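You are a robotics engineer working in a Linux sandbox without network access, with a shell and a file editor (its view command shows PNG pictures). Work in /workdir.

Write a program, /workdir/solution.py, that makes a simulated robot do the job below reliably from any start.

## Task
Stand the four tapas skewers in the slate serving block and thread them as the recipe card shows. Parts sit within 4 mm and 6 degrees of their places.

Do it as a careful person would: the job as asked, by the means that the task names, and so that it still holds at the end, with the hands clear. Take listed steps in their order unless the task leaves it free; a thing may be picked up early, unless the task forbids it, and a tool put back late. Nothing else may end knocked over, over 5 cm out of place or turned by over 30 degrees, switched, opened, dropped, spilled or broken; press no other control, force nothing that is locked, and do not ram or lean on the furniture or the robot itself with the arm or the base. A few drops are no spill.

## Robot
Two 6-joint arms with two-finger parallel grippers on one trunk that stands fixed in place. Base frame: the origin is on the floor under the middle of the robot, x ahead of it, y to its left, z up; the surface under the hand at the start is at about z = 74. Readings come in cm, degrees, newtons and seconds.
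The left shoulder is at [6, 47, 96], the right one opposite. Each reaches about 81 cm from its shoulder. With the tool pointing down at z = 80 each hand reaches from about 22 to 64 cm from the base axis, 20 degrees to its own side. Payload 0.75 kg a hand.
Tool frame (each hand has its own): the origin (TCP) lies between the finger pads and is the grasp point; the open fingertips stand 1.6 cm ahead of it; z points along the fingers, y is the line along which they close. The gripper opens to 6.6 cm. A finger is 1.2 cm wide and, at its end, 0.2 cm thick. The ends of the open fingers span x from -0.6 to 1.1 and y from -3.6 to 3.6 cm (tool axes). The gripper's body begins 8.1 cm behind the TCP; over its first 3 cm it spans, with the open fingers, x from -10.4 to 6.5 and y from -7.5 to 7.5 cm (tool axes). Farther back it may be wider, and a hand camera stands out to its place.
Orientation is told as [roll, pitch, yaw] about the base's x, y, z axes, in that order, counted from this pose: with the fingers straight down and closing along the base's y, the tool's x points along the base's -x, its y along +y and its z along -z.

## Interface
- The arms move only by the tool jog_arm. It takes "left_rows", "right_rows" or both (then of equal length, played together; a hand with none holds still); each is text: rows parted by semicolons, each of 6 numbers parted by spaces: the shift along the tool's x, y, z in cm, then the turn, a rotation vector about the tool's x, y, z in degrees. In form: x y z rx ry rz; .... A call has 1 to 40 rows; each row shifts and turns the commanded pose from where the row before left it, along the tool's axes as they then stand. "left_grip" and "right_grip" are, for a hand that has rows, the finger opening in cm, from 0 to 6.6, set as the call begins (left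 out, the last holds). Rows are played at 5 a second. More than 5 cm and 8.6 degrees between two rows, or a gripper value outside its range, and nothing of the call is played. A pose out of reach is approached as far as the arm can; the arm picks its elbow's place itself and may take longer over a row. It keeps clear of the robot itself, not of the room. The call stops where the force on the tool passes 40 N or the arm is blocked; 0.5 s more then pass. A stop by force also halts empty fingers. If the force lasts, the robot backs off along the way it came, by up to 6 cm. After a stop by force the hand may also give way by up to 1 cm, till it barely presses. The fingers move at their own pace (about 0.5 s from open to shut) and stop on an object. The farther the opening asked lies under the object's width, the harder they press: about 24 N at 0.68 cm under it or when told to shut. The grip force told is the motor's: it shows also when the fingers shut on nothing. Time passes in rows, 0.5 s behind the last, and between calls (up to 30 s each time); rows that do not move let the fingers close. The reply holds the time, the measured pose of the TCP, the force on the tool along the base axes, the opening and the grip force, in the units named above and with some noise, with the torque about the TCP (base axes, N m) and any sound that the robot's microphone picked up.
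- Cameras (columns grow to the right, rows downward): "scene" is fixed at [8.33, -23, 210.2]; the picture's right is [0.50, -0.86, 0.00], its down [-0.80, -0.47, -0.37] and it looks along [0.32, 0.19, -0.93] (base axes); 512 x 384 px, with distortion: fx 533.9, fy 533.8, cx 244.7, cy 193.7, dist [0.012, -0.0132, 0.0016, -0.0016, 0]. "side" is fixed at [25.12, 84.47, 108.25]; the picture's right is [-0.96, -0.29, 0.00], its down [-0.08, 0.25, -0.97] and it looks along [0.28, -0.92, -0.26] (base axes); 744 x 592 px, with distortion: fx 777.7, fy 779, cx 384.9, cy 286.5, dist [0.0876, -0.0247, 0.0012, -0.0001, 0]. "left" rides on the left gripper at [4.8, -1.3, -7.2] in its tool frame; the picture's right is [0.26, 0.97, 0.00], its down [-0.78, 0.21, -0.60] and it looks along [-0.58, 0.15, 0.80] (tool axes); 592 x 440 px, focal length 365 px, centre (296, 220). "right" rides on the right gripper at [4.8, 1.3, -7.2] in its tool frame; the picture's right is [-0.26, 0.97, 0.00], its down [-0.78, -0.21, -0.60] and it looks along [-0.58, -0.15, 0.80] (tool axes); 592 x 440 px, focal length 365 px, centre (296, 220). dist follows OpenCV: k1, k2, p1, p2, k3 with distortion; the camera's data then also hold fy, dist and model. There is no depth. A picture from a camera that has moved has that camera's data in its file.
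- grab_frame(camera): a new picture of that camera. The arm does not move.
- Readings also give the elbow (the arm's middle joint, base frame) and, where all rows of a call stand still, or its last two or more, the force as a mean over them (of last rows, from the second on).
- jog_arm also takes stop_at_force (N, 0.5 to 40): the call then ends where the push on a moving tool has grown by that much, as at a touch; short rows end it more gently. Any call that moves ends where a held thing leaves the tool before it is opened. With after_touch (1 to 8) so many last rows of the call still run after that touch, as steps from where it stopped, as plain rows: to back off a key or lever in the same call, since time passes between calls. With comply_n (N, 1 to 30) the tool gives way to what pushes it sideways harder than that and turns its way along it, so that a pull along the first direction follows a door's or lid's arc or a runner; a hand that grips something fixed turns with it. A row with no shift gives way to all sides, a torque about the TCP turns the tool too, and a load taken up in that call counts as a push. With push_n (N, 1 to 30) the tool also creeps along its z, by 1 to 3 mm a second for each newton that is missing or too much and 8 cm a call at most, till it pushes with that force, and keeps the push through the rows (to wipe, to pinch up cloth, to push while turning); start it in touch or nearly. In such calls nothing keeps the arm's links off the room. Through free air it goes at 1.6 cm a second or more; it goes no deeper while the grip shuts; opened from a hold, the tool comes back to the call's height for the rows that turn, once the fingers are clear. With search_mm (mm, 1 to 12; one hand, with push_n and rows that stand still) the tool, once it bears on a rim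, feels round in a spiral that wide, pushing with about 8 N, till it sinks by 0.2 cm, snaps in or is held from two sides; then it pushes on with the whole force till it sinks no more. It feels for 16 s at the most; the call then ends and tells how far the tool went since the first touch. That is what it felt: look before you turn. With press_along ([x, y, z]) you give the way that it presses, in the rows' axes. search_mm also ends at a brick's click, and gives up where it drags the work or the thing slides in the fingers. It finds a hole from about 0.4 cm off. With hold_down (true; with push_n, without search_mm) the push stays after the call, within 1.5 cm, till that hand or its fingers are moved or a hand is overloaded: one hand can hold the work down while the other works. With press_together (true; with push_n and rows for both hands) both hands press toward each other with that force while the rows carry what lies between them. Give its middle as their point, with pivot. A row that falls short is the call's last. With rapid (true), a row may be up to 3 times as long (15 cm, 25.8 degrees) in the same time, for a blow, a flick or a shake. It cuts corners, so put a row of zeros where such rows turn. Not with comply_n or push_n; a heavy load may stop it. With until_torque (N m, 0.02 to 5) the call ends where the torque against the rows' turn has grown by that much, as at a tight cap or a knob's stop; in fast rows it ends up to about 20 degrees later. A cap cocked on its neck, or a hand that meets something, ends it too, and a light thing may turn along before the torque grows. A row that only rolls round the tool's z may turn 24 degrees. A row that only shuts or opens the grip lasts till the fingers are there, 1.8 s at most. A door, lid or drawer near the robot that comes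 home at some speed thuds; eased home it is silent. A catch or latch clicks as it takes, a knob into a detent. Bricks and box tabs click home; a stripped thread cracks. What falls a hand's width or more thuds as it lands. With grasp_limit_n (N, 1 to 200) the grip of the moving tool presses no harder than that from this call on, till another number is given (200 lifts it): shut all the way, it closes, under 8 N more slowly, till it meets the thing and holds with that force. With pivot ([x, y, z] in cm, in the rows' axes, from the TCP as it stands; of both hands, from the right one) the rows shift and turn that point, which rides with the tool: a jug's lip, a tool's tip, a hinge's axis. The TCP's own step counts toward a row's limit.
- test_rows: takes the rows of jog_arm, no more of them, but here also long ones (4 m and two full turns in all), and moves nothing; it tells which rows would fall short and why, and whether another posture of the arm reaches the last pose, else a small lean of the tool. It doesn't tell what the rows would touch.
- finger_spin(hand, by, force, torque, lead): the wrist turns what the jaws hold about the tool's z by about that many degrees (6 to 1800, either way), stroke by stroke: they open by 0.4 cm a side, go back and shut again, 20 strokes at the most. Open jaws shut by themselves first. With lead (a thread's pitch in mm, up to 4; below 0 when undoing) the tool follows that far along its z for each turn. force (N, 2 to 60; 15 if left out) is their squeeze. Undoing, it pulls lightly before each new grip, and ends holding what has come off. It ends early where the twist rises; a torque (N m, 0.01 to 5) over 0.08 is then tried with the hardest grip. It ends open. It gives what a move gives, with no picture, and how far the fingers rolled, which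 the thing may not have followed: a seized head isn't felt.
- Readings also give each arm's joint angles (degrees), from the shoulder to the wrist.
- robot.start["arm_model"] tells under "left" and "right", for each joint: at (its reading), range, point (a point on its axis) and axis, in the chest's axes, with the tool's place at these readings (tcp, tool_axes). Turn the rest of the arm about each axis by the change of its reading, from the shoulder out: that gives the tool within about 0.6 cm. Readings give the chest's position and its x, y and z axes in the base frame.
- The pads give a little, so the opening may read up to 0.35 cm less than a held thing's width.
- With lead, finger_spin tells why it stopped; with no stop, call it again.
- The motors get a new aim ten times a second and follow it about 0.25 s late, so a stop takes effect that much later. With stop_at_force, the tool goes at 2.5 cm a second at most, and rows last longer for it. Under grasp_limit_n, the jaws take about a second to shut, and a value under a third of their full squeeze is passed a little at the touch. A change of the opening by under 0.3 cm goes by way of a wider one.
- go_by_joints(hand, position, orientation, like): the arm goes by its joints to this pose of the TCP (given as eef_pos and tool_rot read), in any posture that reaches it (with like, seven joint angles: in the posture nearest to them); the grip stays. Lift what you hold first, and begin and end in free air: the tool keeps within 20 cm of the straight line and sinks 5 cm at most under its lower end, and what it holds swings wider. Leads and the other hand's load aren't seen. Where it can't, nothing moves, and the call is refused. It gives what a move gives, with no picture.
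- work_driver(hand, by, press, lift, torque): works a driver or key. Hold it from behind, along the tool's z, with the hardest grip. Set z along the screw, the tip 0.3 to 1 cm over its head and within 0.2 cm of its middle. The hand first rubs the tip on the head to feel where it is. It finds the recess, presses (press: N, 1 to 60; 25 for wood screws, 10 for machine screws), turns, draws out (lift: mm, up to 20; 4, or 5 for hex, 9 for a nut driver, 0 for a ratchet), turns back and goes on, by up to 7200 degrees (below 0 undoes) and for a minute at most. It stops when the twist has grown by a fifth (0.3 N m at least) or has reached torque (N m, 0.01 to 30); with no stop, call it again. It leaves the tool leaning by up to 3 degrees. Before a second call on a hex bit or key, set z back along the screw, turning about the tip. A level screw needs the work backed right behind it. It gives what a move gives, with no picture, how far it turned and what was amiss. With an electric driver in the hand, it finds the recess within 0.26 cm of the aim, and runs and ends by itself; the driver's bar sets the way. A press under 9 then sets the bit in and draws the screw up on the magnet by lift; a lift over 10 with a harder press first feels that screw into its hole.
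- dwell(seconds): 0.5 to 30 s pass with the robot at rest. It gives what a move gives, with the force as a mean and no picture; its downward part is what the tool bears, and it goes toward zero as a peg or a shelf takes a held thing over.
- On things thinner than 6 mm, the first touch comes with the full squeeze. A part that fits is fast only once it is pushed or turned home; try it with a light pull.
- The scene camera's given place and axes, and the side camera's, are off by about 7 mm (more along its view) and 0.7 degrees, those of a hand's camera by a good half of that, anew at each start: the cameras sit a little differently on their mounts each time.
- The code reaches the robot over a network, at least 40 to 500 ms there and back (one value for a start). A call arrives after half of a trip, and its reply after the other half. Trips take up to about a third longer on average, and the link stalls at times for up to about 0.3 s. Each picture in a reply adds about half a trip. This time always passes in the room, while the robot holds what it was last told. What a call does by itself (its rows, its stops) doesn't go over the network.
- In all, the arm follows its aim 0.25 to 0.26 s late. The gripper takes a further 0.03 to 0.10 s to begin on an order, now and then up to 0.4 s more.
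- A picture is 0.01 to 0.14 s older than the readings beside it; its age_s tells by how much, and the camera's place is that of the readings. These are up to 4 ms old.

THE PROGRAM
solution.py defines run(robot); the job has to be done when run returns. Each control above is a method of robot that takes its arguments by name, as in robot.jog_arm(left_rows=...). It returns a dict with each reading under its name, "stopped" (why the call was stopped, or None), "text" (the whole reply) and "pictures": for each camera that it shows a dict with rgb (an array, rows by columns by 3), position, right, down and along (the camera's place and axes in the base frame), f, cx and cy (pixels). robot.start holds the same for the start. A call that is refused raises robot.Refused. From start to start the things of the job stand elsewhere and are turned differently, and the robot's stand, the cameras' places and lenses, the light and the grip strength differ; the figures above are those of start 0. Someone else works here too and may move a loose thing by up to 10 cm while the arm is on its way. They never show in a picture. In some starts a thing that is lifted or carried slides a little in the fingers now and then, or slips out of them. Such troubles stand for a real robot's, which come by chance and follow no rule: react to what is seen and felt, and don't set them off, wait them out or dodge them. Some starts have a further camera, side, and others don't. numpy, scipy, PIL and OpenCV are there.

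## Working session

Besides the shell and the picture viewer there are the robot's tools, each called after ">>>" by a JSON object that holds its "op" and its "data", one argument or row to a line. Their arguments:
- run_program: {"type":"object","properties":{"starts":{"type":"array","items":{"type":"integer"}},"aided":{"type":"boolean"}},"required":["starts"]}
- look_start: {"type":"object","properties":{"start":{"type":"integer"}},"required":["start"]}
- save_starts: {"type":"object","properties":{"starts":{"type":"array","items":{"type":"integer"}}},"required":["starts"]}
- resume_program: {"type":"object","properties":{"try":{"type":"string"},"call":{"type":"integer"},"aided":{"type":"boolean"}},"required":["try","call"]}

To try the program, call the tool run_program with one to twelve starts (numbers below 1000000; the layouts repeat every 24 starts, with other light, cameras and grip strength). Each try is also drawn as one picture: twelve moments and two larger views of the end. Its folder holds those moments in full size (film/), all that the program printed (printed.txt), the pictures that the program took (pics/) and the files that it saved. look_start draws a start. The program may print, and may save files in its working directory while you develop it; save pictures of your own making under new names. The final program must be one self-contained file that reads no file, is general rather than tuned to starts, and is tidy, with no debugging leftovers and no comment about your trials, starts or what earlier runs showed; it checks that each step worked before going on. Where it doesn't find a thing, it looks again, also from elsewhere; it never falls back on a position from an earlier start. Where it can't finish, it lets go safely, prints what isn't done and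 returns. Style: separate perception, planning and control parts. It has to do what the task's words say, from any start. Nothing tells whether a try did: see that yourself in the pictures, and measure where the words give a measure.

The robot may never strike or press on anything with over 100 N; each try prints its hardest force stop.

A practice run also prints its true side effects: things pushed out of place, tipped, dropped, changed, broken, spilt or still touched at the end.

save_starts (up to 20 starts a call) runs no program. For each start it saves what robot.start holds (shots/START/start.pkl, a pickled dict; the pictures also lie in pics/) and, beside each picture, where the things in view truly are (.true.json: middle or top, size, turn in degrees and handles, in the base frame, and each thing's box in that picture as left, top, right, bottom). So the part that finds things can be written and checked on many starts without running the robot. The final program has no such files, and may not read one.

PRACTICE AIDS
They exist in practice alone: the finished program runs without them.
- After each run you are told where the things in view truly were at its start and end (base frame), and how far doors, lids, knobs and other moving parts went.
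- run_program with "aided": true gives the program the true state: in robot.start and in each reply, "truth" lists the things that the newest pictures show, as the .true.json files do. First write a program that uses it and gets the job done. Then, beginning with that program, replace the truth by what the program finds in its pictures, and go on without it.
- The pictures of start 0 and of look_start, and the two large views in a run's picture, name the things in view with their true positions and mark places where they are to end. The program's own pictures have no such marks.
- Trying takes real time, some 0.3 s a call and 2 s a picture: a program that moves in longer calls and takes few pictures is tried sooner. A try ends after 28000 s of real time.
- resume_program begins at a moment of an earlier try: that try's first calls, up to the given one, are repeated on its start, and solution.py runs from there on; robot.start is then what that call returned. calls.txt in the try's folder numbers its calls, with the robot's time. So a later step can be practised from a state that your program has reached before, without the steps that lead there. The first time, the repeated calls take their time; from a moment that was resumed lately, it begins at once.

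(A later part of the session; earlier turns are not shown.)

```bash
cd /workdir; for r in runs/029*; do echo $r; grep -E "===|!!!|update|END" $r/notes.txt | cut -c1-170; done
```

```text
runs/029_start60073
75 update 33 views; missing {} stacks [0, 0, 0, 0] blk [58.73 -9.18 74.  ] ['chorizo [62.23 18.96 75.5 ] t50 h-2']
75 === right skewer [ 53.87 -21.96  77.81] t0 h0 -> 0 cost 8.2 lean 45 drop 0.0 open 3.0
106 === right skewer [ 58.08 -21.99  77.81] t0 h0 -> 1 cost 3.9 lean 30 drop 0.0 open 3.0
140 === right skewer [ 45.47 -21.92  77.85] t0 h0 -> 2 cost 3.1 lean 25 drop 0.0 open 3.0
172 === right skewer [ 49.67 -21.94  77.83] t0 h0 -> 3 cost 3.1 lean 25 drop 0.0 open 3.0
199 === right chorizo [41.19  5.87 74.67] t1 h0 -> 0 cost 11.3 lean 45 drop 2.5 open 4.6
231 === left chorizo [62.23 18.96 75.5 ] t50 h-2 -> 2 cost 13.2 lean 15 drop 0.0 open 4.6
236 !!! Rethink
236 === left chorizo [61.63 19.06 75.72] t74 h-0 -> 2 cost 13.9 lean 45 drop 0.0 open 4.9
240 !!! Setback the chorizo is not where it was
251 update 3 views; missing {} stacks [2, 1, 1, 1] blk [58.73 -9.18 74.  ] ['chorizo [62.21 19.01 75.35] t35 h-5']
251 === left chorizo [62.21 19.01 75.35] t35 h-5 -> 2 cost 11.4 lean 20 drop 0.0 open 4.9
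255 !!! Setback the chorizo is not where it was
266 update 3 views; missing {} stacks [2, 1, 1, 1] blk [58.74 -9.22 74.  ] ['chorizo [62.23 19.03 75.5 ] t50 h-1']
266 === left chorizo [62.23 19.03 75.5 ] t50 h-1 -> 2 cost 15.2 lean 10 drop 0.0 open 4.6
301 === right gherkin [ 64.49 -42.37  74.92] t1 h0 -> 1 cost 6.6 lean 30 drop 1.4 open 4.0
335 === right gherkin [ 39.27 -44.64  74.92] t1 h0 -> 3 cost 1.9 lean 0 drop 0.0 open 4.0
369 === left manchego [59.2  12.63 75.01] t0 h22 -> [26.  0. 75.] cost 19.2 lean 20 drop 0.0 open 3.7
390 === right manchego [25.93 -0.17 75.01] t0 h90 -> 0 cost 12.3 lean 45 drop 0.4 open 3.9
403 !!! Rethink
403 === right manchego [25.86  0.   75.12] t1 h88 -> 2 cost 5.5 lean 45 drop 0.0 open 2.0
428 === left manchego [55.85 18.39 76.2 ] t0 h64 -> [26.  0. 75.] cost 19.5 lean 5 drop 0.0 open 3.7
449 === right manchego [25.92  0.18 75.01] t0 h40 -> 0 cost 11.0 lean 45 drop 0.4 open 3.7
462 !!! Rethink
462 === right manchego [25.92  0.2  75.08] t0 h38 -> [ 26. -14.  75.] cost 19.8 lean 45 drop 0.0 open 2.0
470 === right manchego [ 25.87 -13.87  75.01] t1 h20 -> 0 cost 10.5 lean 45 drop 1.4 open 3.7
482 !!! Rethink
482 === right manchego [ 26.02 -13.8   74.99] t1 h18 -> [ 26. -14.  75.] cost 19.2 lean 45 drop 0.0 open 2.0
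490 === right manchego [ 26.16 -14.01  75.02] t1 h17 -> 0 cost 9.7 lean 45 drop 1.4 open 3.7
502 !!! Rethink
502 === right manchego [ 25.91 -14.03  74.97] t1 h20 -> [ 26. -14.  75.] cost 20.3 lean 45 drop 0.0 open 1.9
511 === right manchego [ 26.08 -14.12  75.02] t1 h-0 -> 0 cost 10.4 lean 45 drop 0.4 open 3.7
524 !!! Rethink
524 === right manchego [ 26.26 -13.9   75.08] t2 h86 -> [ 26. -14.  75.] cost 19.1 lean 45 drop 0.0 open 2.0
532 === right manchego [ 25.76 -14.11  75.02] t1 h20 -> 0 cost 10.4 lean 45 drop 1.4 open 3.7
544 !!! Rethink
544 === right manchego [ 25.83 -14.1   74.98] t1 h19 -> [ 26. -14.  75.] cost 19.7 lean 45 drop 0.0 open 2.0
552 === right manchego [ 26.17 -13.84  75.01] t0 h18 -> 0 cost 10.6 lean 45 drop 0.4 open 3.7
564 !!! Rethink
564 === right manchego [ 26.18 -13.82  75.  ] t1 h18 -> [ 26. -14.  75.] cost 19.9 lean 45 drop 0.0 open 2.0
572 === right manchego [ 26.2  -14.03  75.02] t1 h19 -> 0 cost 10.0 lean 45 drop 1.4 open 3.7
605 === right onion [37.37 -4.98 74.96] t1 h0 -> 1 cost 3.5 lean 30 drop 0.0 open 3.8
639 === right onion [ 50.37 -29.27  76.17] t2 h0 -> 3 cost 0.8 lean 5 drop 0.0 open 3.8
673 === left olive [44.01 33.03 75.21] t1 h0 -> 2 cost 10.9 lean 55 drop 0.0 open 3.6
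703 === left olive [63.89 29.38 75.21] t1 h0 -> [26.   0.  75.2] cost 14.2 lean 10 drop 0.0 open 3.6
723 === right olive [26.01 -0.18 75.21] t0 h0 -> 0 cost 6.4 lean 45 drop 0.0 open 3.6
753 === right tomato [ 49.71 -38.51  76.4 ] t0 h0 -> 1 cost 3.4 lean 35 drop 0.0 open 4.4
789 === right tomato [ 37.53 -22.65  75.22] t1 h0 -> 3 cost 0.6 lean 5 drop 0.0 open 4.4
832 update 5 views; missing {} stacks [4, 4, 4, 4] blk [58.72 -9.24 74.  ] []
832 === right skewer [66.98 -5.62 78.59] t0 h0
839 === right skewer [61.42 -7.98 78.45] t1 h0
845 === right skewer [ 55.93 -10.5   78.44] t0 h0
851 === right skewer [ 50.43 -12.87  78.4 ] t0 h0
862 END cpu 145 clock 1882
runs/029_start60087
76 update 33 views; missing {} stacks [0, 0, 0, 0] blk [59.35  8.07 74.  ] []
76 === right skewer [ 53.95 -11.08  77.87] t0 h0 -> [26.    0.   74.69] cost 23.0 lean 55 drop 0.4 open 3.0
98 === left skewer [26.15  0.36 74.72] t88 h-0 -> 3 cost 10.1 lean 40 drop 0.0 open 3.8
132 === right skewer [ 58.16 -10.6   77.87] t0 h0 -> [ 26.   -14.    74.69] cost 19.4 lean 50 drop 0.4 open 3.0
155 === left skewer [ 25.91 -13.87  74.71] t89 h90 -> 2 cost 6.9 lean 35 drop 0.0 open 3.8
183 === right skewer [ 62.35 -10.12  77.85] t0 h0 -> [ 26.   -14.    74.69] cost 19.2 lean 45 drop 0.4 open 3.0
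207 === left skewer [ 25.95 -13.78  74.71] t88 h90 -> 1 cost 6.6 lean 35 drop 0.0 open 3.8
243 === right skewer [66.52 -9.66 77.85] t0 h0 -> [ 26.   -14.    74.69] cost 18.8 lean 45 drop 0.4 open 3.0
264 === left skewer [ 26.13 -13.95  74.7 ] t89 h90 -> 0 cost 6.3 lean 35 drop 0.0 open 3.8
297 === right gherkin [ 37.96 -33.31  74.9 ] t0 h0 -> [26.   0.  74.9] cost 10.4 lean 0 drop 0.0 open 4.0
318 === left gherkin [25.9   0.07 74.9 ] t0 h0 -> 3 cost 14.6 lean 50 drop 3.5 open 4.0
351 === right gherkin [ 62.34 -36.7   74.91] t1 h0 -> [26.   0.  74.9] cost 10.7 lean 5 drop 0.0 open 4.0
372 === left gherkin [26.01 -0.02 74.9 ] t0 h0 -> 1 cost 3.6 lean 20 drop 0.0 open 4.0
405 === left chorizo [35.17 25.33 74.65] t0 h0 -> 2 cost 7.5 lean 35 drop 1.4 open 4.6
442 === left chorizo [38.96 12.02 74.65] t0 h0 -> 0 cost 1.1 lean 5 drop 0.0 open 4.6
480 === right onion [ 43.51 -24.8   76.17] t1 h0 -> [ 26.   -14.    74.95] cost 8.7 lean 5 drop 0.0 open 3.8
501 === left onion [ 26.03 -13.89  74.95] t0 h0 -> 3 cost 12.5 lean 50 drop 1.5 open 3.8
536 === right onion [ 64.49 -29.88  74.98] t2 h0 -> [26.    0.   74.95] cost 9.8 lean 15 drop 0.0 open 3.8
557 === left onion [26.14  0.36 74.95] t0 h0 -> 1 cost 2.0 lean 20 drop 0.0 open 3.8
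587 === left manchego [56.99 45.8  75.  ] t0 h61 -> 2 cost 5.2 lean 35 drop 0.0 open 3.7
622 === left manchego [49.17 47.21 75.01] t0 h-5 -> 0 cost 1.2 lean 10 drop 0.0 open 3.7
653 === right tomato [36.8  -9.82 75.21] t1 h0 -> [26.   0.  75.2] cost 17.8 lean 0 drop 0.0 open 4.4
674 === left tomato [26.05  0.03 75.21] t1 h0 -> 3 cost 9.6 lean 50 drop 0.0 open 4.4
687 !!! Rethink
687 === left tomato [25.87  0.18 75.16] t1 h0 -> 1 cost 2.8 lean 50 drop 0.0 open 2.7
707 === right tomato [ 39.07 -18.97  75.2 ] t0 h0 -> [26.   0.  75.2] cost 19.6 lean 0 drop 0.0 open 4.4
728 === left tomato [26.03  0.08 75.21] t1 h0 -> 3 cost 12.3 lean 55 drop 1.5 open 4.4
763 === left olive [62.94 23.91 75.2 ] t0 h0 -> 2 cost 3.9 lean 35 drop 0.0 open 3.6
799 === left olive [36.65 33.35 75.2 ] t0 h0 -> 0 cost 1.2 lean 5 drop 0.0 open 3.6
841 update 4 views; missing {} stacks [4, 4, 4, 4] blk [59.31  8.09 74.  ] []
841 === right skewer [52.77 14.28 78.49] t1 h0
848 === right skewer [56.91 10.05 78.48] t2 h0
854 === right skewer [61.26  6.04 78.51] t3 h0
860 === right skewer [65.66  1.84 78.49] t1 h0
871 END cpu 123 clock 1732
```

>>> {"op": "run_program", "data": {
  "starts": [50607,50809,60015,60001,60002,60000,60039,60026]
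}}

```text
start 50607: the program ran to its end; ended at 1851 s after 871 calls; force stops 0; side effects: none; picture: runs/030_start50607/film.png
truly, at the start (base frame, cm): slate serving block middle [59.1, 7.8, 75.7], turned -44.0 degrees; tapas skewer middle [53.7, -11.3, 80.9], turned -84.0 degrees; chorizo slice middle [38.7, 11.7, 74.6], turned -142.0 degrees; manchego cube middle [48.9, 46.9, 75.0], turned -5.0 degrees; green olive middle [62.7, 23.6, 75.2], turned 116.0 degrees; tapas skewer middle [57.8, -10.8, 80.9], turned -84.0 degrees; gherkin chunk middle [62.0, -36.9, 74.9], turned -58.0 degrees; pearl onion middle [64.2, -30.1, 74.9], turned 36.0 degrees; cherry tomato middle [36.6, -10.0, 75.2], turned -44.0 degrees; tapas skewer middle [62.0, -10.4, 80.9], turned -84.0 degrees; chorizo slice middle [35.0, 25.0, 74.6], turned 3.0 degrees; manchego cube middle [56.7, 45.5, 75.0], turned -30.0 degrees; green olive middle [36.4, 33.0, 75.2], turned 82.0 degrees; tapas skewer middle [66.2, -9.9, 80.9], turned -84.0 degrees; gherkin chunk middle [37.7, -33.4, 74.9], turned -46.0 degrees; pearl onion middle [43.3, -24.9, 76.1], turned 48.0 degrees
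truly, at the end (base frame, cm): slate serving block middle [59.1, 7.8, 75.7], turned -44.0 degrees; tapas skewer middle [65.6, 1.5, 81.5], turned 144.0 degrees; chorizo slice middle [61.2, 5.6, 80.0], turned 134.0 degrees; manchego cube middle [52.7, 14.0, 81.7], turned -44.0 degrees; green olive middle [61.1, 5.6, 83.9], turned 123.0 degrees; tapas skewer middle [61.2, 5.7, 81.5], turned 178.0 degrees; gherkin chunk middle [56.9, 10.0, 80.3], turned 37.0 degrees; pearl onion middle [56.9, 9.9, 82.1], turned -166.0 degrees; cherry tomato middle [65.5, 1.6, 84.3], turned 55.0 degrees; tapas skewer middle [56.9, 9.9, 81.5], turned -131.0 degrees; chorizo slice middle [52.6, 14.1, 80.0], turned 50.0 degrees; manchego cube middle [61.1, 5.7, 81.7], turned -134.0 degrees; green olive middle [52.7, 14.0, 83.9], turned 26.0 degrees; tapas skewer middle [52.6, 14.0, 81.5], turned -90.0 degrees; gherkin chunk middle [65.7, 1.6, 80.3], turned 128.0 degrees; pearl onion middle [65.5, 1.5, 82.1], turned 113.0 degrees
The skewer did not go straight into place; trying again.
Hole 1: done.
Hole 2: done.
Hole 3: done.
Hole 4: done.

start 50809: the program ran to its end; ended at 2439 s after 1018 calls; force stops 0; side effects: none; picture: runs/030_start50809/film.png
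truly, at the start (base frame, cm): slate serving block middle [58.8, -8.7, 75.7], turned 24.0 degrees; tapas skewer middle [45.7, -21.5, 80.9], turned -90.0 degrees; chorizo slice middle [62.1, 19.5, 75.5], turned 135.0 degrees; manchego cube middle [55.8, 18.8, 76.2], turned 154.0 degrees; green olive middle [63.7, 29.8, 75.2], turned -58.0 degrees; tapas skewer middle [49.9, -21.5, 80.9], turned -90.0 degrees; gherkin chunk middle [39.7, -44.3, 74.9], turned -161.0 degrees; pearl onion middle [37.5, -4.7, 74.9], turned -141.0 degrees; cherry tomato middle [37.8, -22.3, 75.2], turned 21.0 degrees; tapas skewer middle [54.1, -21.5, 80.9], turned -90.0 degrees; chorizo slice middle [41.2, 6.2, 74.6], turned 148.0 degrees; manchego cube middle [59.2, 13.1, 75.0], turned -157.0 degrees; green olive middle [43.9, 33.4, 75.2], turned 149.0 degrees; tapas skewer middle [58.3, -21.5, 80.9], turned -90.0 degrees; gherkin chunk middle [64.8, -41.8, 74.9], turned -18.0 degrees; pearl onion middle [50.7, -28.8, 76.1], turned -149.0 degrees
truly, at the end (base frame, cm): slate serving block middle [58.8, -8.7, 75.7], turned 24.0 degrees; tapas skewer middle [56.1, -10.0, 81.5], turned -46.0 degrees; chorizo slice middle [25.7, -0.3, 75.5], turned 45.0 degrees; manchego cube middle [55.9, 18.4, 76.2], turned 153.0 degrees; green olive middle [63.7, 29.8, 75.2], turned -58.0 degrees; tapas skewer middle [50.6, -12.4, 81.5], turned -23.0 degrees; gherkin chunk middle [50.5, -12.5, 80.3], turned -101.0 degrees; pearl onion middle [37.5, -4.7, 74.9], turned -141.0 degrees; cherry tomato middle [37.8, -22.3, 75.2], turned 21.0 degrees; tapas skewer middle [67.1, -5.0, 81.5], turned -155.0 degrees; chorizo slice middle [67.1, -4.9, 80.0], turned 169.0 degrees; manchego cube middle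 [59.2, 13.1, 75.0], turned -157.0 degrees; green olive middle [43.9, 33.4, 75.2], turned 149.0 degrees; tapas skewer middle [61.6, -7.5, 81.5], turned -156.0 degrees; gherkin chunk middle [61.7, -7.6, 80.3], turned 47.0 degrees; pearl onion middle [50.7, -28.8, 76.1], turned -149.0 degrees
Setback: the chorizo is not where it was.
Setback: the chorizo is not where it was.
Setback: the chorizo is not where it was.
Setback: the chorizo is not where it was.
Setback: the chorizo is not where it was.
Setback: the chorizo is not where it was.
Setback: the chorizo is not where it was.
Hole 1: NOT DONE, it lacks the manchego, it lacks the olive.
Hole 2: NOT DONE, it lacks the onion, it lacks the tomato.
Hole 3: NOT DONE, it lacks the chorizo, it lacks the manchego, it lacks the olive.
Hole 4: NOT DONE, it lacks the onion, it lacks the tomato.

start 60015: the program ran to its end; ended at 508 s after 196 calls; force stops 0; side effects: none; picture: runs/030_start60015/film.png
truly, at the start (base frame, cm): slate serving block middle [59.1, 7.8, 75.7], turned -44.0 degrees; tapas skewer middle [53.7, -11.3, 80.9], turned -84.0 degrees; chorizo slice middle [38.7, 11.7, 74.6], turned -142.0 degrees; manchego cube middle [48.9, 46.9, 75.0], turned -5.0 degrees; green olive middle [62.7, 23.6, 75.2], turned 116.0 degrees; tapas skewer middle [57.8, -10.8, 80.9], turned -84.0 degrees; gherkin chunk middle [62.0, -36.9, 74.9], turned -58.0 degrees; pearl onion middle [64.2, -30.1, 74.9], turned 37.0 degrees; cherry tomato middle [36.6, -10.0, 75.2], turned -43.0 degrees; tapas skewer middle [62.0, -10.4, 80.9], turned -84.0 degrees; chorizo slice middle [35.0, 25.0, 74.6], turned 3.0 degrees; manchego cube middle [56.7, 45.5, 75.0], turned -30.0 degrees; green olive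 middle [36.4, 33.0, 75.2], turned 82.0 degrees; tapas skewer middle [66.2, -9.9, 80.9], turned -84.0 degrees; gherkin chunk middle [37.7, -33.4, 74.9], turned -46.0 degrees; pearl onion middle [43.3, -24.9, 76.1], turned 48.0 degrees
truly, at the end (base frame, cm): slate serving block middle [59.1, 7.8, 75.7], turned -44.0 degrees; tapas skewer middle [53.7, -11.3, 80.9], turned -84.0 degrees; chorizo slice middle [38.7, 11.7, 74.6], turned -142.0 degrees; manchego cube middle [48.9, 46.9, 75.0], turned -5.0 degrees; green olive middle [62.7, 23.6, 75.2], turned 116.0 degrees; tapas skewer middle [57.8, -10.8, 80.9], turned -84.0 degrees; gherkin chunk middle [62.0, -36.9, 74.9], turned -58.0 degrees; pearl onion middle [64.2, -30.1, 74.9], turned 37.0 degrees; cherry tomato middle [36.6, -10.0, 75.2], turned -43.0 degrees; tapas skewer middle [62.0, -10.4, 80.9], turned -84.0 degrees; chorizo slice middle [35.0, 25.0, 74.6], turned 3.0 degrees; manchego cube middle [56.7, 45.5, 75.0], turned -30.0 degrees; green olive middle [36.4, 33.0, 75.2], turned 82.0 degrees; tapas skewer middle [66.2, -9.9, 80.9], turned -84.0 degrees; gherkin chunk middle [37.7, -33.4, 74.9], turned -46.0 degrees; pearl onion middle [43.3, -24.9, 76.1], turned 48.0 degrees
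Giving up: the serving block was not found.
Hole 1: NOT DONE, it lacks the skewer, it lacks the chorizo, it lacks the manchego, it lacks the olive.
Hole 2: NOT DONE, it lacks the skewer, it lacks the gherkin, it lacks the onion, it lacks the tomato.
Hole 3: NOT DONE, it lacks the skewer, it lacks the chorizo, it lacks the manchego, it lacks the olive.
Hole 4: NOT DONE, it lacks the skewer, it lacks the gherkin, it lacks the onion, it lacks the tomato.

start 60001: the program ran to its end; ended at 1516 s after 782 calls; force stops 0; side effects: none; picture: runs/030_start60001/film.png
truly, at the start (base frame, cm): slate serving block middle [58.9, -8.7, 75.7], turned 24.0 degrees; tapas skewer middle [45.7, -21.5, 80.9], turned -90.0 degrees; chorizo slice middle [62.1, 19.5, 75.5], turned 135.0 degrees; manchego cube middle [55.8, 18.8, 76.2], turned 154.0 degrees; green olive middle [63.7, 29.8, 75.2], turned -58.0 degrees; tapas skewer middle [49.9, -21.5, 80.9], turned -90.0 degrees; gherkin chunk middle [39.7, -44.3, 74.9], turned -160.0 degrees; pearl onion middle [37.5, -4.7, 74.9], turned -141.0 degrees; cherry tomato middle [37.8, -22.3, 75.2], turned 21.0 degrees; tapas skewer middle [54.1, -21.5, 80.9], turned -90.0 degrees; chorizo slice middle [41.2, 6.2, 74.6], turned 148.0 degrees; manchego cube middle [59.2, 13.1, 75.0], turned -157.0 degrees; green olive middle [43.9, 33.4, 75.2], turned 149.0 degrees; tapas skewer middle [58.3, -21.5, 80.9], turned -90.0 degrees; gherkin chunk middle [64.8, -41.8, 74.9], turned -18.0 degrees; pearl onion middle [50.7, -28.8, 76.1], turned -149.0 degrees
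truly, at the end (base frame, cm): slate serving block middle [58.8, -8.7, 75.7], turned 24.0 degrees; tapas skewer middle [67.1, -5.0, 81.5], turned 4.0 degrees; chorizo slice middle [56.1, -9.8, 80.0], turned 92.0 degrees; manchego cube middle [56.1, -10.0, 81.7], turned -66.0 degrees; green olive middle [67.2, -5.0, 83.9], turned 63.0 degrees; tapas skewer middle [56.1, -9.9, 81.5], turned -138.0 degrees; gherkin chunk middle [50.8, -12.5, 80.3], turned -63.0 degrees; pearl onion middle [61.7, -7.6, 82.1], turned -78.0 degrees; cherry tomato middle [50.8, -12.5, 84.3], turned 35.0 degrees; tapas skewer middle [50.7, -12.4, 81.5], turned 125.0 degrees; chorizo slice middle [67.0, -5.1, 80.0], turned 67.0 degrees; manchego cube middle [67.0, -5.0, 81.7], turned 25.0 degrees; green olive middle [56.1, -10.0, 83.9], turned 0.0 degrees; tapas skewer middle [61.6, -7.5, 81.5], turned -148.0 degrees; gherkin chunk middle [61.6, -7.4, 80.3], turned 44.0 degrees; pearl onion middle [50.8, -12.4, 82.1], turned -145.0 degrees
The skewer did not go straight into place; trying again.
The skewer did not go straight into place; trying again.
Setback: the gherkin has moved.
The olive did not go straight into place; trying again.
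Hole 1: done.
Hole 2: done.
Hole 3: done.
Hole 4: done.

start 60002: the program ran to its end; ended at 1592 s after 878 calls; force stops 0; side effects: none; picture: runs/030_start60002/film.png
truly, at the start (base frame, cm): slate serving block middle [58.5, 9.9, 75.7], turned 172.0 degrees; tapas skewer middle [38.8, -3.8, 80.9], turned -111.0 degrees; chorizo slice middle [66.2, 34.5, 75.8], turned 119.0 degrees; manchego cube middle [73.5, 38.4, 75.0], turned -153.0 degrees; green olive middle [40.8, 26.8, 75.2], turned -42.0 degrees; tapas skewer middle [42.7, -5.3, 80.9], turned -111.0 degrees; gherkin chunk middle [40.4, -28.4, 74.9], turned 162.0 degrees; pearl onion middle [62.8, -29.5, 74.9], turned -80.0 degrees; cherry tomato middle [50.7, -27.9, 75.2], turned 107.0 degrees; tapas skewer middle [46.6, -6.7, 80.9], turned -111.0 degrees; chorizo slice middle [55.6, 18.9, 74.6], turned 90.0 degrees; manchego cube middle [50.5, 38.2, 75.0], turned 118.0 degrees; green olive middle [46.0, 48.2, 75.2], turned -163.0 degrees; tapas skewer middle [50.6, -8.2, 80.9], turned -111.0 degrees; gherkin chunk middle [64.3, -10.6, 74.9], turned -107.0 degrees; pearl onion middle [51.0, -18.4, 76.1], turned -33.0 degrees
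truly, at the end (base frame, cm): slate serving block middle [58.5, 9.9, 75.7], turned 172.0 degrees; tapas skewer middle [55.5, 10.4, 81.5], turned -145.0 degrees; chorizo slice middle [61.5, 9.5, 80.0], turned 28.0 degrees; manchego cube middle [49.6, 11.3, 81.7], turned 173.0 degrees; green olive middle [61.4, 9.5, 83.9], turned 158.0 degrees; tapas skewer middle [61.4, 9.4, 81.5], turned -38.0 degrees; gherkin chunk middle [67.2, 8.7, 80.3], turned -4.0 degrees; pearl onion middle [67.3, 8.6, 82.1], turned 150.0 degrees; cherry tomato middle [67.3, 8.7, 84.3], turned 155.0 degrees; tapas skewer middle [67.3, 8.6, 81.5], turned -23.0 degrees; chorizo slice middle [49.5, 11.2, 80.0], turned 88.0 degrees; manchego cube middle [61.4, 9.4, 81.7], turned 81.0 degrees; green olive middle [49.4, 11.2, 83.9], turned 110.0 degrees; tapas skewer middle [49.6, 11.2, 81.5], turned -151.0 degrees; gherkin chunk middle [55.6, 10.4, 80.3], turned 111.0 degrees; pearl onion middle [55.6, 10.4, 82.1], turned 47.0 degrees
The skewer did not go straight into place; trying again.
The skewer did not go straight into place; trying again.
The skewer did not go straight into place; trying again.
Setback: the chorizo has moved.
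The manchego did not go straight into place; trying again.
The manchego did not go straight into place; trying again.
Hole 1: done.
Hole 2: done.
Hole 3: done.
Hole 4: done.

start 60000: the program ran to its end; ended at 1390 s after 636 calls; force stops 0; side effects: none; picture: runs/030_start60000/film.png
truly, at the start (base frame, cm): slate serving block middle [59.1, 4.5, 75.7], turned 114.0 degrees; tapas skewer middle [43.3, -17.0, 80.9], turned -94.0 degrees; chorizo slice middle [34.4, 7.6, 74.6], turned 29.0 degrees; manchego cube middle [61.0, 37.6, 75.0], turned -8.0 degrees; green olive middle [42.9, 35.8, 76.4], turned -137.0 degrees; tapas skewer middle [47.5, -17.3, 80.9], turned -94.0 degrees; gherkin chunk middle [63.8, -38.6, 74.9], turned -1.0 degrees; pearl onion middle [63.7, -16.0, 74.9], turned -155.0 degrees; cherry tomato middle [37.7, -28.6, 75.2], turned 135.0 degrees; tapas skewer middle [51.7, -17.6, 80.9], turned -94.0 degrees; chorizo slice middle [43.4, 13.9, 74.6], turned 120.0 degrees; manchego cube middle [66.3, 31.8, 75.0], turned 180.0 degrees; green olive middle [45.1, 1.2, 75.2], turned -32.0 degrees; tapas skewer middle [55.8, -17.9, 80.9], turned -94.0 degrees; gherkin chunk middle [52.7, -42.1, 74.9], turned 100.0 degrees; pearl onion middle [42.2, -3.2, 74.9], turned -116.0 degrees
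truly, at the end (base frame, cm): slate serving block middle [59.1, 4.5, 75.7], turned 114.0 degrees; tapas skewer middle [55.4, 12.7, 81.5], turned -15.0 degrees; chorizo slice middle [60.3, 1.8, 80.0], turned -49.0 degrees; manchego cube middle [60.4, 1.9, 81.7], turned 24.0 degrees; green olive middle [60.5, 1.8, 83.9], turned 59.0 degrees; tapas skewer middle [60.4, 1.8, 81.5], turned -164.0 degrees; gherkin chunk middle [62.8, -3.8, 80.3], turned -45.0 degrees; pearl onion middle [62.9, -3.8, 82.1], turned 180.0 degrees; cherry tomato middle [62.7, -3.7, 84.3], turned -29.0 degrees; tapas skewer middle [57.9, 7.2, 81.5], turned -151.0 degrees; chorizo slice middle [55.3, 12.7, 80.0], turned 143.0 degrees; manchego cube middle [55.3, 12.6, 81.7], turned 114.0 degrees; green olive middle [55.4, 12.6, 83.9], turned -38.0 degrees; tapas skewer middle [62.8, -3.7, 81.5], turned -166.0 degrees; gherkin chunk middle [57.9, 7.2, 80.3], turned 39.0 degrees; pearl onion middle [58.0, 7.3, 82.1], turned -123.0 degrees
Hole 1: done.
Hole 2: done.
Hole 3: done.
Hole 4: done.

start 60039: the program ran to its end; ended at 1880 s after 904 calls; force stops 0; side effects: none; picture: runs/030_start60039/film.png
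truly, at the start (base frame, cm): slate serving block middle [59.1, 7.8, 75.7], turned -44.0 degrees; tapas skewer middle [53.7, -11.3, 80.9], turned -84.0 degrees; chorizo slice middle [38.7, 11.7, 74.6], turned -142.0 degrees; manchego cube middle [48.9, 46.9, 75.0], turned -5.0 degrees; green olive middle [62.7, 23.6, 75.2], turned 116.0 degrees; tapas skewer middle [57.8, -10.8, 80.9], turned -84.0 degrees; gherkin chunk middle [62.0, -36.9, 74.9], turned -58.0 degrees; pearl onion middle [64.2, -30.1, 74.9], turned 36.0 degrees; cherry tomato middle [36.6, -10.0, 75.2], turned -44.0 degrees; tapas skewer middle [62.0, -10.4, 80.9], turned -84.0 degrees; chorizo slice middle [35.0, 25.0, 74.6], turned 3.0 degrees; manchego cube middle [56.7, 45.5, 75.0], turned -30.0 degrees; green olive middle [36.4, 33.0, 75.2], turned 82.0 degrees; tapas skewer middle [66.2, -9.9, 80.9], turned -84.0 degrees; gherkin chunk middle [37.7, -33.4, 74.9], turned -46.0 degrees; pearl onion middle [43.3, -24.9, 76.1], turned 48.0 degrees
truly, at the end (base frame, cm): slate serving block middle [59.1, 7.8, 75.7], turned -44.0 degrees; tapas skewer middle [65.6, 1.5, 81.5], turned 135.0 degrees; chorizo slice middle [61.2, 5.7, 80.0], turned 123.0 degrees; manchego cube middle [52.6, 14.2, 81.7], turned -45.0 degrees; green olive middle [61.2, 5.7, 83.9], turned 131.0 degrees; tapas skewer middle [61.3, 5.6, 81.5], turned -179.0 degrees; gherkin chunk middle [56.9, 9.8, 80.3], turned 146.0 degrees; pearl onion middle [57.0, 10.0, 82.1], turned 166.0 degrees; cherry tomato middle [65.5, 1.6, 84.3], turned -68.0 degrees; tapas skewer middle [56.9, 9.8, 81.5], turned -133.0 degrees; chorizo slice middle [52.6, 14.2, 80.0], turned 20.0 degrees; manchego cube middle [61.2, 5.7, 81.7],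 turned -134.0 degrees; green olive middle [52.6, 14.0, 83.9], turned 30.0 degrees; tapas skewer middle [52.6, 14.1, 81.5], turned -111.0 degrees; gherkin chunk middle [65.7, 1.5, 80.3], turned 125.0 degrees; pearl onion middle [65.6, 1.4, 82.1], turned 131.0 degrees
The skewer did not go straight into place; trying again.
The skewer did not go straight into place; trying again.
The skewer did not go straight into place; trying again.
Setback: the skewer is not seen in its place.
The gherkin did not go straight into place; trying again.
Hole 1: done.
Hole 2: done.
Hole 3: done.
Hole 4: done.

start 60026: the program ran to its end; ended at 1467 s after 794 calls; force stops 0; side effects: none; picture: runs/030_start60026/film.png
truly, at the start (base frame, cm): slate serving block middle [58.5, 9.9, 75.7], turned 172.0 degrees; tapas skewer middle [38.8, -3.8, 80.9], turned -111.0 degrees; chorizo slice middle [66.2, 34.6, 75.8], turned 119.0 degrees; manchego cube middle [73.5, 38.5, 75.0], turned -153.0 degrees; green olive middle [40.8, 26.8, 75.2], turned -42.0 degrees; tapas skewer middle [42.7, -5.2, 80.9], turned -111.0 degrees; gherkin chunk middle [40.4, -28.4, 74.9], turned 163.0 degrees; pearl onion middle [62.8, -29.5, 74.9], turned -80.0 degrees; cherry tomato middle [50.7, -27.9, 75.2], turned 107.0 degrees; tapas skewer middle [46.6, -6.7, 80.9], turned -111.0 degrees; chorizo slice middle [55.6, 18.9, 74.6], turned 90.0 degrees; manchego cube middle [50.5, 38.3, 75.0], turned 118.0 degrees; green olive middle [46.0, 48.2, 75.2], turned -162.0 degrees; tapas skewer middle [50.6, -8.2, 80.9], turned -111.0 degrees; gherkin chunk middle [64.3, -10.6, 74.9], turned -107.0 degrees; pearl onion middle [51.0, -18.4, 76.1], turned -33.0 degrees
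truly, at the end (base frame, cm): slate serving block middle [58.5, 9.9, 75.7], turned 172.0 degrees; tapas skewer middle [55.5, 10.4, 81.5], turned -158.0 degrees; chorizo slice middle [61.4, 9.5, 80.0], turned 22.0 degrees; manchego cube middle [61.4, 9.6, 81.7], turned 173.0 degrees; green olive middle [61.4, 9.5, 83.9], turned 151.0 degrees; tapas skewer middle [61.4, 9.5, 81.5], turned -40.0 degrees; gherkin chunk middle [67.4, 8.7, 80.3], turned -5.0 degrees; pearl onion middle [67.3, 8.7, 82.1], turned 142.0 degrees; cherry tomato middle [67.4, 8.6, 84.3], turned -157.0 degrees; tapas skewer middle [67.4, 8.6, 81.5], turned -60.0 degrees; chorizo slice middle [49.4, 11.2, 80.0], turned 122.0 degrees; manchego cube middle [49.6, 11.2, 81.7], turned -8.0 degrees; green olive middle [49.5, 11.1, 83.9], turned 120.0 degrees; tapas skewer middle [49.5, 11.2, 81.5], turned -166.0 degrees; gherkin chunk middle [55.5, 10.3, 80.3], turned 87.0 degrees; pearl onion middle [55.6, 10.4, 82.1], turned 55.0 degrees
The skewer did not go straight into place; trying again.
The skewer did not go straight into place; trying again.
Setback: the manchego has moved.
Hole 1: done.
Hole 2: done.
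Hole 3: done.
Hole 4: done.
```

```bash
cd /workdir; cat runs/030_start60015/notes.txt; ls runs/030_start60015/pics | head -5; cat src/35_calibration.py; cat src/38_finding.py | head -220
```

```text
40 calibrated {'left': np.float64(0.45551149550695813), 'right': np.float64(0.920294353700934)}
79 calibrated {'left': np.float64(0.518523870738224), 'right': np.float64(0.658252435149856)}
117 calibrated {'left': np.float64(0.40227686936168067), 'right': np.float64(0.44863167736231824)}
154 calibrated {'left': np.float64(0.42031019337788755), 'right': np.float64(0.42835499976790514)}
191 calibrated {'left': np.float64(0.2072609065613366), 'right': np.float64(0.19504011459729126)}
191 !!! Setback the serving block was not found
196 END cpu 15 clock 508
000_left.json
000_left.png
000_right.json
000_right.png
000_scene.json


# =============================================================================
# Perception: where the tools and their cameras truly are
# =============================================================================

class Calibration:
    """How an arm's readings relate to the true poses of its tool and its camera.

    The errors are six joint offsets, the give of four joints under the arm's weight, a shift of the
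    shoulder, and a turn and a shift of the camera on its mount.
    """

    SPREAD = np.concatenate([np.radians([0.8] * 3 + [2.5] * 3 + [0.6] * 4), [0.3] * 3,
                             np.radians([0.35] * 3), [0.25, 0.25, 0.7]])
    MOUNT = slice(13, 19)

    def __init__(self, hand, nominal_mount, lens):
        self.hand, self.nominal_mount, self.lens = hand, nominal_mount, lens
        self.errors = np.zeros(len(self.SPREAD))
        self.wood = np.zeros(3, np.float32)

    def deflection(self, joints, errors):
        give = np.zeros(errors.shape[:-1] + (6,))
        give[..., 1:5] = errors[..., 6:10]
        return errors[..., :6] + give * gravity_load(self.hand, joints)

    def tool(self, joints, errors=None):
        errors = self.errors if errors is None else errors
        return shifted(forward(self.hand, joints + self.deflection(joints, errors)), errors[..., 10:13])

    def mount(self, errors=None):
        return self.nominal_mount @ nudge((self.errors if errors is None else errors)[..., self.MOUNT])

    def joints_for(self, tool):
        """The joint readings at which the tool truly has a pose."""
        true = backward(self.hand, shifted(tool, -self.errors[10:13]))
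        return true - self.deflection(true - self.errors[:6], self.errors)

    def span(self, tool):
        """How far the wrist is from the shoulder at a tool pose."""
        return np.linalg.norm(wrist_offset(self.hand, shifted(tool, -self.errors[10:13])), axis=-1)

    def view(self, picture, joints, opening):
        view = View(picture)
        view.joints, view.opening = joints, opening
        return self.situate(view)

    def situate(self, view):
        """Puts a view of this hand's camera where it truly was."""
        view.tool, view.wood = self.tool(view.joints), self.wood
        view.pose, view.screens = view.tool @ self.mount(), finger_bodies(view.tool, view.opening)
        return view


def table_tone(views):
    """The tone of the table's wood in one camera's views."""
    spots = np.stack(np.meshgrid(np.arange(24.0, 70.0), np.arange(-45.0, 45.0), [TABLE]), -1).reshape(-1, 3)
    return commonest(np.concatenate([tones(view.sample(view.project(spots[view.shows(spots, margin=0.8)])))
                                     for view in views]))


def sight_fingers(calibration, views):
    """Finds the fingers' outline, which stays put while the table moves behind it, and fits the mount to it."""
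    view = views[0]
    steady = np.percentile([other.rgb[..., 0] for other in views], 75, axis=0).astype(np.float32)
    stretches = [(np.linspace(start, end, count), np.tile(np.subtract(end, start), (count, 1)),
                  np.tile(outward, (count, 1))) for start, end, outward, count in FINGER_OUTLINE]
    points, tangents, outward = (np.concatenate(column) for column in zip(*stretches))
    fingers = finger_frames(view.opening)
    points = np.concatenate([carry(finger, points) for finger in fingers])
    tangents, outward = (np.concatenate([ways @ axes(finger) for finger in fingers]) for ways in (tangents, outward))
    errors, sighting = np.zeros(6), None
    for reach in (45, 25, 10, 5, 3):
        seen_from = inverse(calibration.nominal_mount @ nudge(errors))
        local = carry(seen_from, points)
        across = np.cross(tangents @ axes(seen_from).T, local)
        normals = unit(across[:, :2] * np.sign(np.sum(across * (outward @ axes(seen_from).T), 1))[:, None])
        offsets = np.arange(-reach - 2.0, reach + 2.1, 0.25)
        pixels = view.pixels(local)[:, None] + offsets[:, None] * normals[:, None]
        profile = view.sample(pixels, steady)
        rise = (profile[:, 8:] - profile[:, :-8]) * (profile[:, :-8] < 0.6 * np.median(steady[:120]))
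        rise = cv2.GaussianBlur(rise * view.within(pixels[:, 4:-4]), (9, 1), 2.0)
        found = pixels[np.arange(len(points)), rise.argmax(1) + 4]
        sighting = Sighting(points, found, normals, 1.0 * (rise.max(1) > 12.0))
        errors = settle(lambda trial: misses(view, inverse(calibration.nominal_mount @ nudge(trial)), sighting),
                        errors, Calibration.SPREAD[Calibration.MOUNT], 0.2 * sighting.weights, max(0.5, reach / 6), 6)
    calibration.errors[Calibration.MOUNT] = errors
    return sighting


def flat_nudge(values):
    """The frame for a shift along the table and a turn about the vertical."""
    return frame(values * [1.0, 1.0, 0.0], about(2, values[..., 2]))


def adjust(calibrations, block, views, fingers, sightings, softness):
    """Fits the arms' errors and the block's pose to the sightings of the block and of the fingers."""
    count, origin = len(Calibration.SPREAD), block.pose

    def residuals(trial):
        pose, rows = origin @ flat_nudge(trial[:, :3]), []
        for number, hand in enumerate(HANDS):
            errors = trial[:, 3 + number * count:][:, :count]
            mount = calibrations[hand].mount(errors)
            rows.append(misses(views[hand][0], inverse(mount), fingers[hand]))
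            for view, sighting in sightings[hand]:
                camera = calibrations[hand].tool(view.joints, errors) @ mount
                rows.append(misses(view, inverse(camera) @ pose, sighting))
        return np.concatenate(rows, -1)

    weights = np.concatenate([part for hand in HANDS for part in
                              [3.0 * fingers[hand].weights] + [sighting.weights for _, sighting in sightings[hand]]])
    start = np.concatenate([np.zeros(3)] + [calibrations[hand].errors for hand in HANDS])
    spread = np.concatenate([[3.0, 3.0, 0.1], Calibration.SPREAD, Calibration.SPREAD])
    values = settle(residuals, start, spread, 0.1 * weights, softness, 5)
    block.pose = origin @ flat_nudge(values[:3])
    for number, hand in enumerate(HANDS):
        calibrations[hand].errors = values[3 + number * count:][:count]
        for view in views[hand]:
            calibrations[hand].situate(view)


def calibrate(calibrations, block, views):
    """Calibrates both arms on their views of the block. Returns the share of its edges that fit, by hand."""
    fingers = {}
    for hand in HANDS:
        calibrations[hand].errors[:] = 0.0
        calibrations[hand].wood = table_tone(views[hand])
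        fingers[hand] = sight_fingers(calibrations[hand], views[hand])
        for view in views[hand]:
            calibrations[hand].situate(view)
    for search, reach in ((70, 12), (30, 8), (0, 6), (0, 3), (0, 2)):
        sightings = {hand: [] for hand in HANDS}
        for hand, view in ((hand, view) for hand in HANDS for view in views[hand]):
            lines = outline(block.shape, block.pose, view)
            if len(lines.points) > 30:
                shift = best_shift(view, block, lines, search) if search else (0.0, 0.0)
                sightings[hand].append((view, sight_edges(view, lines, reach, shift)))
        adjust(calibrations, block, views, fingers, sightings, reach / 4)
    return {hand: np.median([agreement(block, view) for view in views[hand]]) for hand in HANDS}


# =============================================================================
# Perception: finding things on the table
# =============================================================================

CELL = 0.5
GRID = np.stack(np.meshgrid(np.arange(16.0, 92.0, CELL), np.arange(-76.0, 70.0, CELL), [0.0], indexing="ij"), -1)[:, :, 0]
CERTAIN, SURE, PLAIN, LIKELY, SLAB_EDGES = 0.85, 0.78, 0.68, 0.55, 0.55


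def on_worktop(spots, margin=0.0):
    return np.all(np.abs(spots[..., :2] - [49.6, -6.0]) < np.subtract([32.4, 66.0], margin), -1)


def mosaic(views, heights, measure, bodies=()):
    """Maps of the table at given heights: the mean of some measures over the views that show a cell."""
    points = (GRID + np.multiply.outer(heights, UP)).reshape(-1, 3)
    total, maps = np.zeros(len(points)), 0.0
    for view in views:
        seen = view.shows(points, bodies, 0.3)
        sight = place(view.pose) - points[seen]
        weight = sight[:, 2] ** 2 / np.sum(sight * sight, 1)
        values = np.array(measure(view, view.project(points[seen])))
        maps = maps + np.zeros((len(values), len(points)))
        total[seen] += weight
        maps[:, seen] += weight * values
    return (maps / (total + 0.1)).reshape((-1,) + GRID.shape[:2]).astype(np.float32)


def colours(*names):
    def measure(view, pixels):
        tone = view.tone(pixels)
        return [likeness(tone, name) for name in names]
    return measure


def dark_spots(view, pixels):
    """A measure that shows pale things on a pale board by their bore or their shade."""
    light, strength = tones(view.rgb)[..., 0], []
    for width in (3.0, 8.0):
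        smooth = cv2.GaussianBlur(light, (0, 0), width)
        xx, xy, yy = (cv2.Sobel(smooth, -1, 2 - k, k, scale=0.25) for k in range(3))
        strength.append(width**2 * (0.5 * (xx + yy) - np.hypot(0.5 * (xx - yy), xy)))
    return [np.clip(view.sample(pixels, cv2.dilate(np.max(strength, 0), np.ones((7, 7)))) / 0.1, 0.0, 1.0)]


def peaks(merit, count, apart):
    """The highest spots of a map, or of a stack of maps, some way apart: layer, place and merit of each."""
    merit, found = merit.reshape((-1,) + GRID.shape[:2]).copy(), []
    for _ in range(count):
        layer, row, column = np.unravel_index(merit.argmax(), merit.shape)
        found.append((layer, GRID[row, column], merit.max()))
        merit[:, np.linalg.norm(GRID - GRID[row, column], axis=-1) < apart] = -1.0
    return found


def slab_guesses(views, name, count, bodies=()):
    """The likeliest poses of a flat-topped thing, or of the card by its foot."""
    half = SHAPES[name].half
    height, middle = half[2], np.zeros(3)
    yaws = np.radians(np.arange(0.0, 180.0, 4.0))
    if name == "card":
        height, middle, half, yaws = 0.0, np.array([2.0, 0.0, 0.0]), np.array([2.0, half[1]]), yaws / 2 - np.pi / 4
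    colour, wood = mosaic(views, TABLE + height, colours(name, "wood"), bodies)
    steps = np.arange(-50, 51) * CELL
    offsets = np.stack(np.meshgrid(steps, steps, [0.0], indexing="ij"), -1)[:, :, 0]
    merits = []
    for yaw in yaws:
        local = offsets @ about(2, yaw) - middle
        beyond = (np.abs(local[..., :2]) - half[:2]).max(-1)
        inside, around = beyond < -0.3, (beyond > 0.3) & (beyond < 2.5) & ((name != "card") | (local[..., 0] < 0))
        inside, around = np.float32(inside / inside.sum()), np.float32(around / around.sum())
        standing_out = cv2.filter2D(colour, -1, inside - around, borderType=cv2.BORDER_CONSTANT)
        on_wood = cv2.filter2D(wood, -1, around, borderType=cv2.BORDER_CONSTANT)
        merits.append(standing_out * np.minimum(1.0, 0.1 + 1.5 * on_wood))
    return [frame(spot + TABLE * UP, about(2, yaws[layer])) for layer, spot, _ in peaks(np.array(merits), count, 10.0)]


def bodies_of(things):
    return [body for thing in things for body in thing.bodies()]


def near(thing, spot, distance):
    """Whether a thing is within a distance of a spot, seen from above."""
    return np.linalg.norm((place(thing.pose) - spot)[:2]) < distance


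def best_views(views, thing, bodies, count=4):
    """The views that show most of a thing and from nearest, taken from places apart."""
    points = carry(thing.pose, thing.shape.skin[::len(thing.shape.skin) // 24 + 1])
    merits = np.array([view.shows(points, bodies, -0.2).mean() for view in views])
    merits = (merits > 0.15) * merits**2 * [min(view.scale(points.mean(0)), 25.0) for view in views]
    sights, chosen = unit([place(view.pose) - points.mean(0) for view in views]), []
    while len(chosen) < count and merits.max() > 0.0:
        chosen.append(merits.argmax())
        merits *= np.minimum(1.0, 0.4 + 1.5 * np.linalg.norm(sights - sights[chosen[-1]], axis=1))
        merits[chosen] = 0.0
    return [views[index] for index in chosen]


def covered(spots, things, names, margin):
    """Whether spots lie within a margin of things of some kinds, seen from above; all behind the card counts."""
    within = np.zeros(spots.shape[:-1], bool)
    for thing in (thing for thing in things if thing.name in names):
        x, y, _ = np.moveaxis((spots - place(thing.pose)) * [1.0, 1.0, 0.0], -1, 0)
        if thing.name in SLABS:
            x, y, _ = np.moveaxis(carry(inverse(thing.pose), spots), -1, 0)
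        along = x > -margin if thing.name == "card" else np.abs(x) < thing.shape.half[0] + margin
        within |= along & (np.abs(y) < thing.shape.half[1] + margin)
    return within


def support(spots, slabs):
    """The height of what lies under spots."""
    return TABLE + np.max([SHAPES[name].half[2] * covered(spots, slabs, (name,), 0.0)
                           for name in ("block", "rack", "board")], 0)


def above_ground(points, slabs):
    """How far points are from the table and from what stands on it; negative inside."""
    return np.min([points[..., 2] - TABLE] + [slab.shape.parts[0].distance(carry(inverse(slab.pose), points))
                                             for slab in slabs], 0)


def postures(name):
    """The ways in which a piece can come to rest: on an end, on its side or leaning."""
    standing = about(2, np.radians(np.arange(0.0, 90.0, 15.0 if name == "manchego" else 90.0)))
    lying = about(2, np.radians(np.arange(0.0, 180.0, 15.0))) @ about(1, np.pi / 2)
    return standing, lying, about(2, np.radians(np.arange(0.0, 360.0, 30.0))) @ about(1, np.pi / 4)


def bore_shown(piece, views, bodies):
    """From -1 to 1: whether the piece's bore is dark in the views that should show it."""
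    evidence = 0.0
    for view in views:
        sight = place(inverse(piece.pose) @ view.pose)
        end = np.sign(sight[2]) * piece.shape.half[2]
        points = carry(piece.pose, np.concatenate([ring(0.12, end, 4), ring(0.62, end, 8)]))
        if abs(unit(sight)[2]) > 0.4 and view.shows(points, bodies).all():
            light = view.tone(view.project(points))[:, 0]
            evidence += np.clip((np.median(light[4:]) - light[:4].mean()) / 0.15 - 1.0, -1.0, 1.0)
    return evidence / max(len(views), 1)


Find = namedtuple("Find", "merit thing")


def merit_of(find):
    return find.merit


def judge(name, found, views, bodies, slabs, known=False):
    """How credible a fit is, by its edges, its colour and its bore, and by whether it rests on something.

    Glare or deep shade may hide the colour of a thing that is already known to be there.
    """
    thing = Thing(name, found.pose)
    afloat = above_ground(carry(found.pose, thing.shape.points), slabs).min()
    merit = found.edges + (0.12 * bore_shown(thing, views, bodies) if name in PIECES else 0.0)
    if name == "skewer":
        merit = 0.47 * (merit + np.mean([agreement(Thing("handle", thing.pose), view, bodies) for view in views]))
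    merit *= min(1.0, 0.7 * known + found.colour / 0.25) * np.exp(-excess(abs(afloat) - 0.35, 0.5))
    thing.pose = shifted(thing.pose, -afloat * UP)
    return Find(0.0 if covered(place(found.pose)[None], slabs, ("card",), 0.5)[0] else merit, thing)


def identify(name, spot, views, things, known=False):
    """The best find of a piece that lies near a spot, in whichever posture."""
    slabs = [thing for thing in things if thing.name in SLABS]
    piece = Thing(name, frame(spot + (support(spot[None], slabs)[0] + 1.0 - spot[2]) * UP))
    views = best_views(views, piece, bodies_of(things), 5)
    if len(views) < 2 - known:
        return Find(0.0, piece)
    bodies = bodies_of([thing for thing in things if near(thing, spot, thing.shape.extent + 5.0)])
    first = fit(piece, views, leeway(0.0, 30.0, 1.0, 0.5), 1.5, bodies, reaches=(0.4, 0.25))
    best = judge(name, first, views, bodies, slabs, known)
    for rotations, tilt in zip(postures(name), (2.0, 10.0, 15.0)):
        trials = [fit(Thing(name, frame(place(first.pose), rotation)), views, leeway(tilt, 10.0, 0.5, 0.5), 0.0,
                      bodies, reaches=(0.4, 0.25, 0.14, 0.08)) for rotation in rotations]
        best = max([best] + [judge(name, trial, views, bodies, slabs, known) for trial in trials], key=merit_of)
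        if best.merit > SURE or max(trial.edges * min(1.0, trial.colour / 0.25) for trial in trials) < 0.25:
            break
    return best


def piece_spots(views, things, name):
    """Spots where a piece of a kind may lie, the likeliest first."""
    slabs = [thing for thing in things if thing.name in SLABS]
    heights, bodies = support(GRID, slabs), bodies_of(things)
    colour = mosaic(views, heights + 1.3, colours(name), bodies)[0]
    maps = [cv2.GaussianBlur(colour, (0, 0), 1.2) - cv2.GaussianBlur(colour, (0, 0), 5.0)]
    if name == "onion":
        pale = covered(GRID, slabs, ("card",), 3.0) | covered(GRID, slabs, ("board",), 1.0)
        dark = cv2.GaussianBlur(mosaic(views, heights + 1.8, dark_spots, bodies)[0], (0, 0), 0.7)
        maps = [maps[0] * ~pale, 0.6 * dark * cv2.dilate(colour, np.ones((3, 3)))]
    ground = on_worktop(GRID) & ~covered(GRID, slabs, ("card", "rack"), 0.3) & ~covered(GRID, things, PIECES + ("skewer",), 0.5)
    found = [peak for merit in maps for peak in peaks(merit * ground, 16, 2.0)]
    return [spot for _, spot, merit in sorted(found, key=lambda peak: -peak[2]) if merit > 0.08]


def overlap(one, other):
    """Whether two finds are of one and the same thing."""
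    beads = [carry(thing.pose, thing.shape.beads[:, :3]) for thing in (one, other)]
    return np.median(KDTree(beads[0]).query(beads[1])[0]) < (0.8 if one.name == "skewer" else 1.5)


def distinct(finds, missing, least):
    """The best finds that have a least merit, no two at one place and no more of a kind than are missing."""
    things = []
    for merit, thing in sorted(finds, key=merit_of, reverse=True):
        if (merit > least and sum(other.name == thing.name for other in things) < missing[thing.name]
                and not any(overlap(other, thing) for other in things)):
            things.append(thing)
    return things


def find_pieces(views, things, missing):
    """Pieces that are not among the known things; missing tells how many of each kind."""
    finds = []
```

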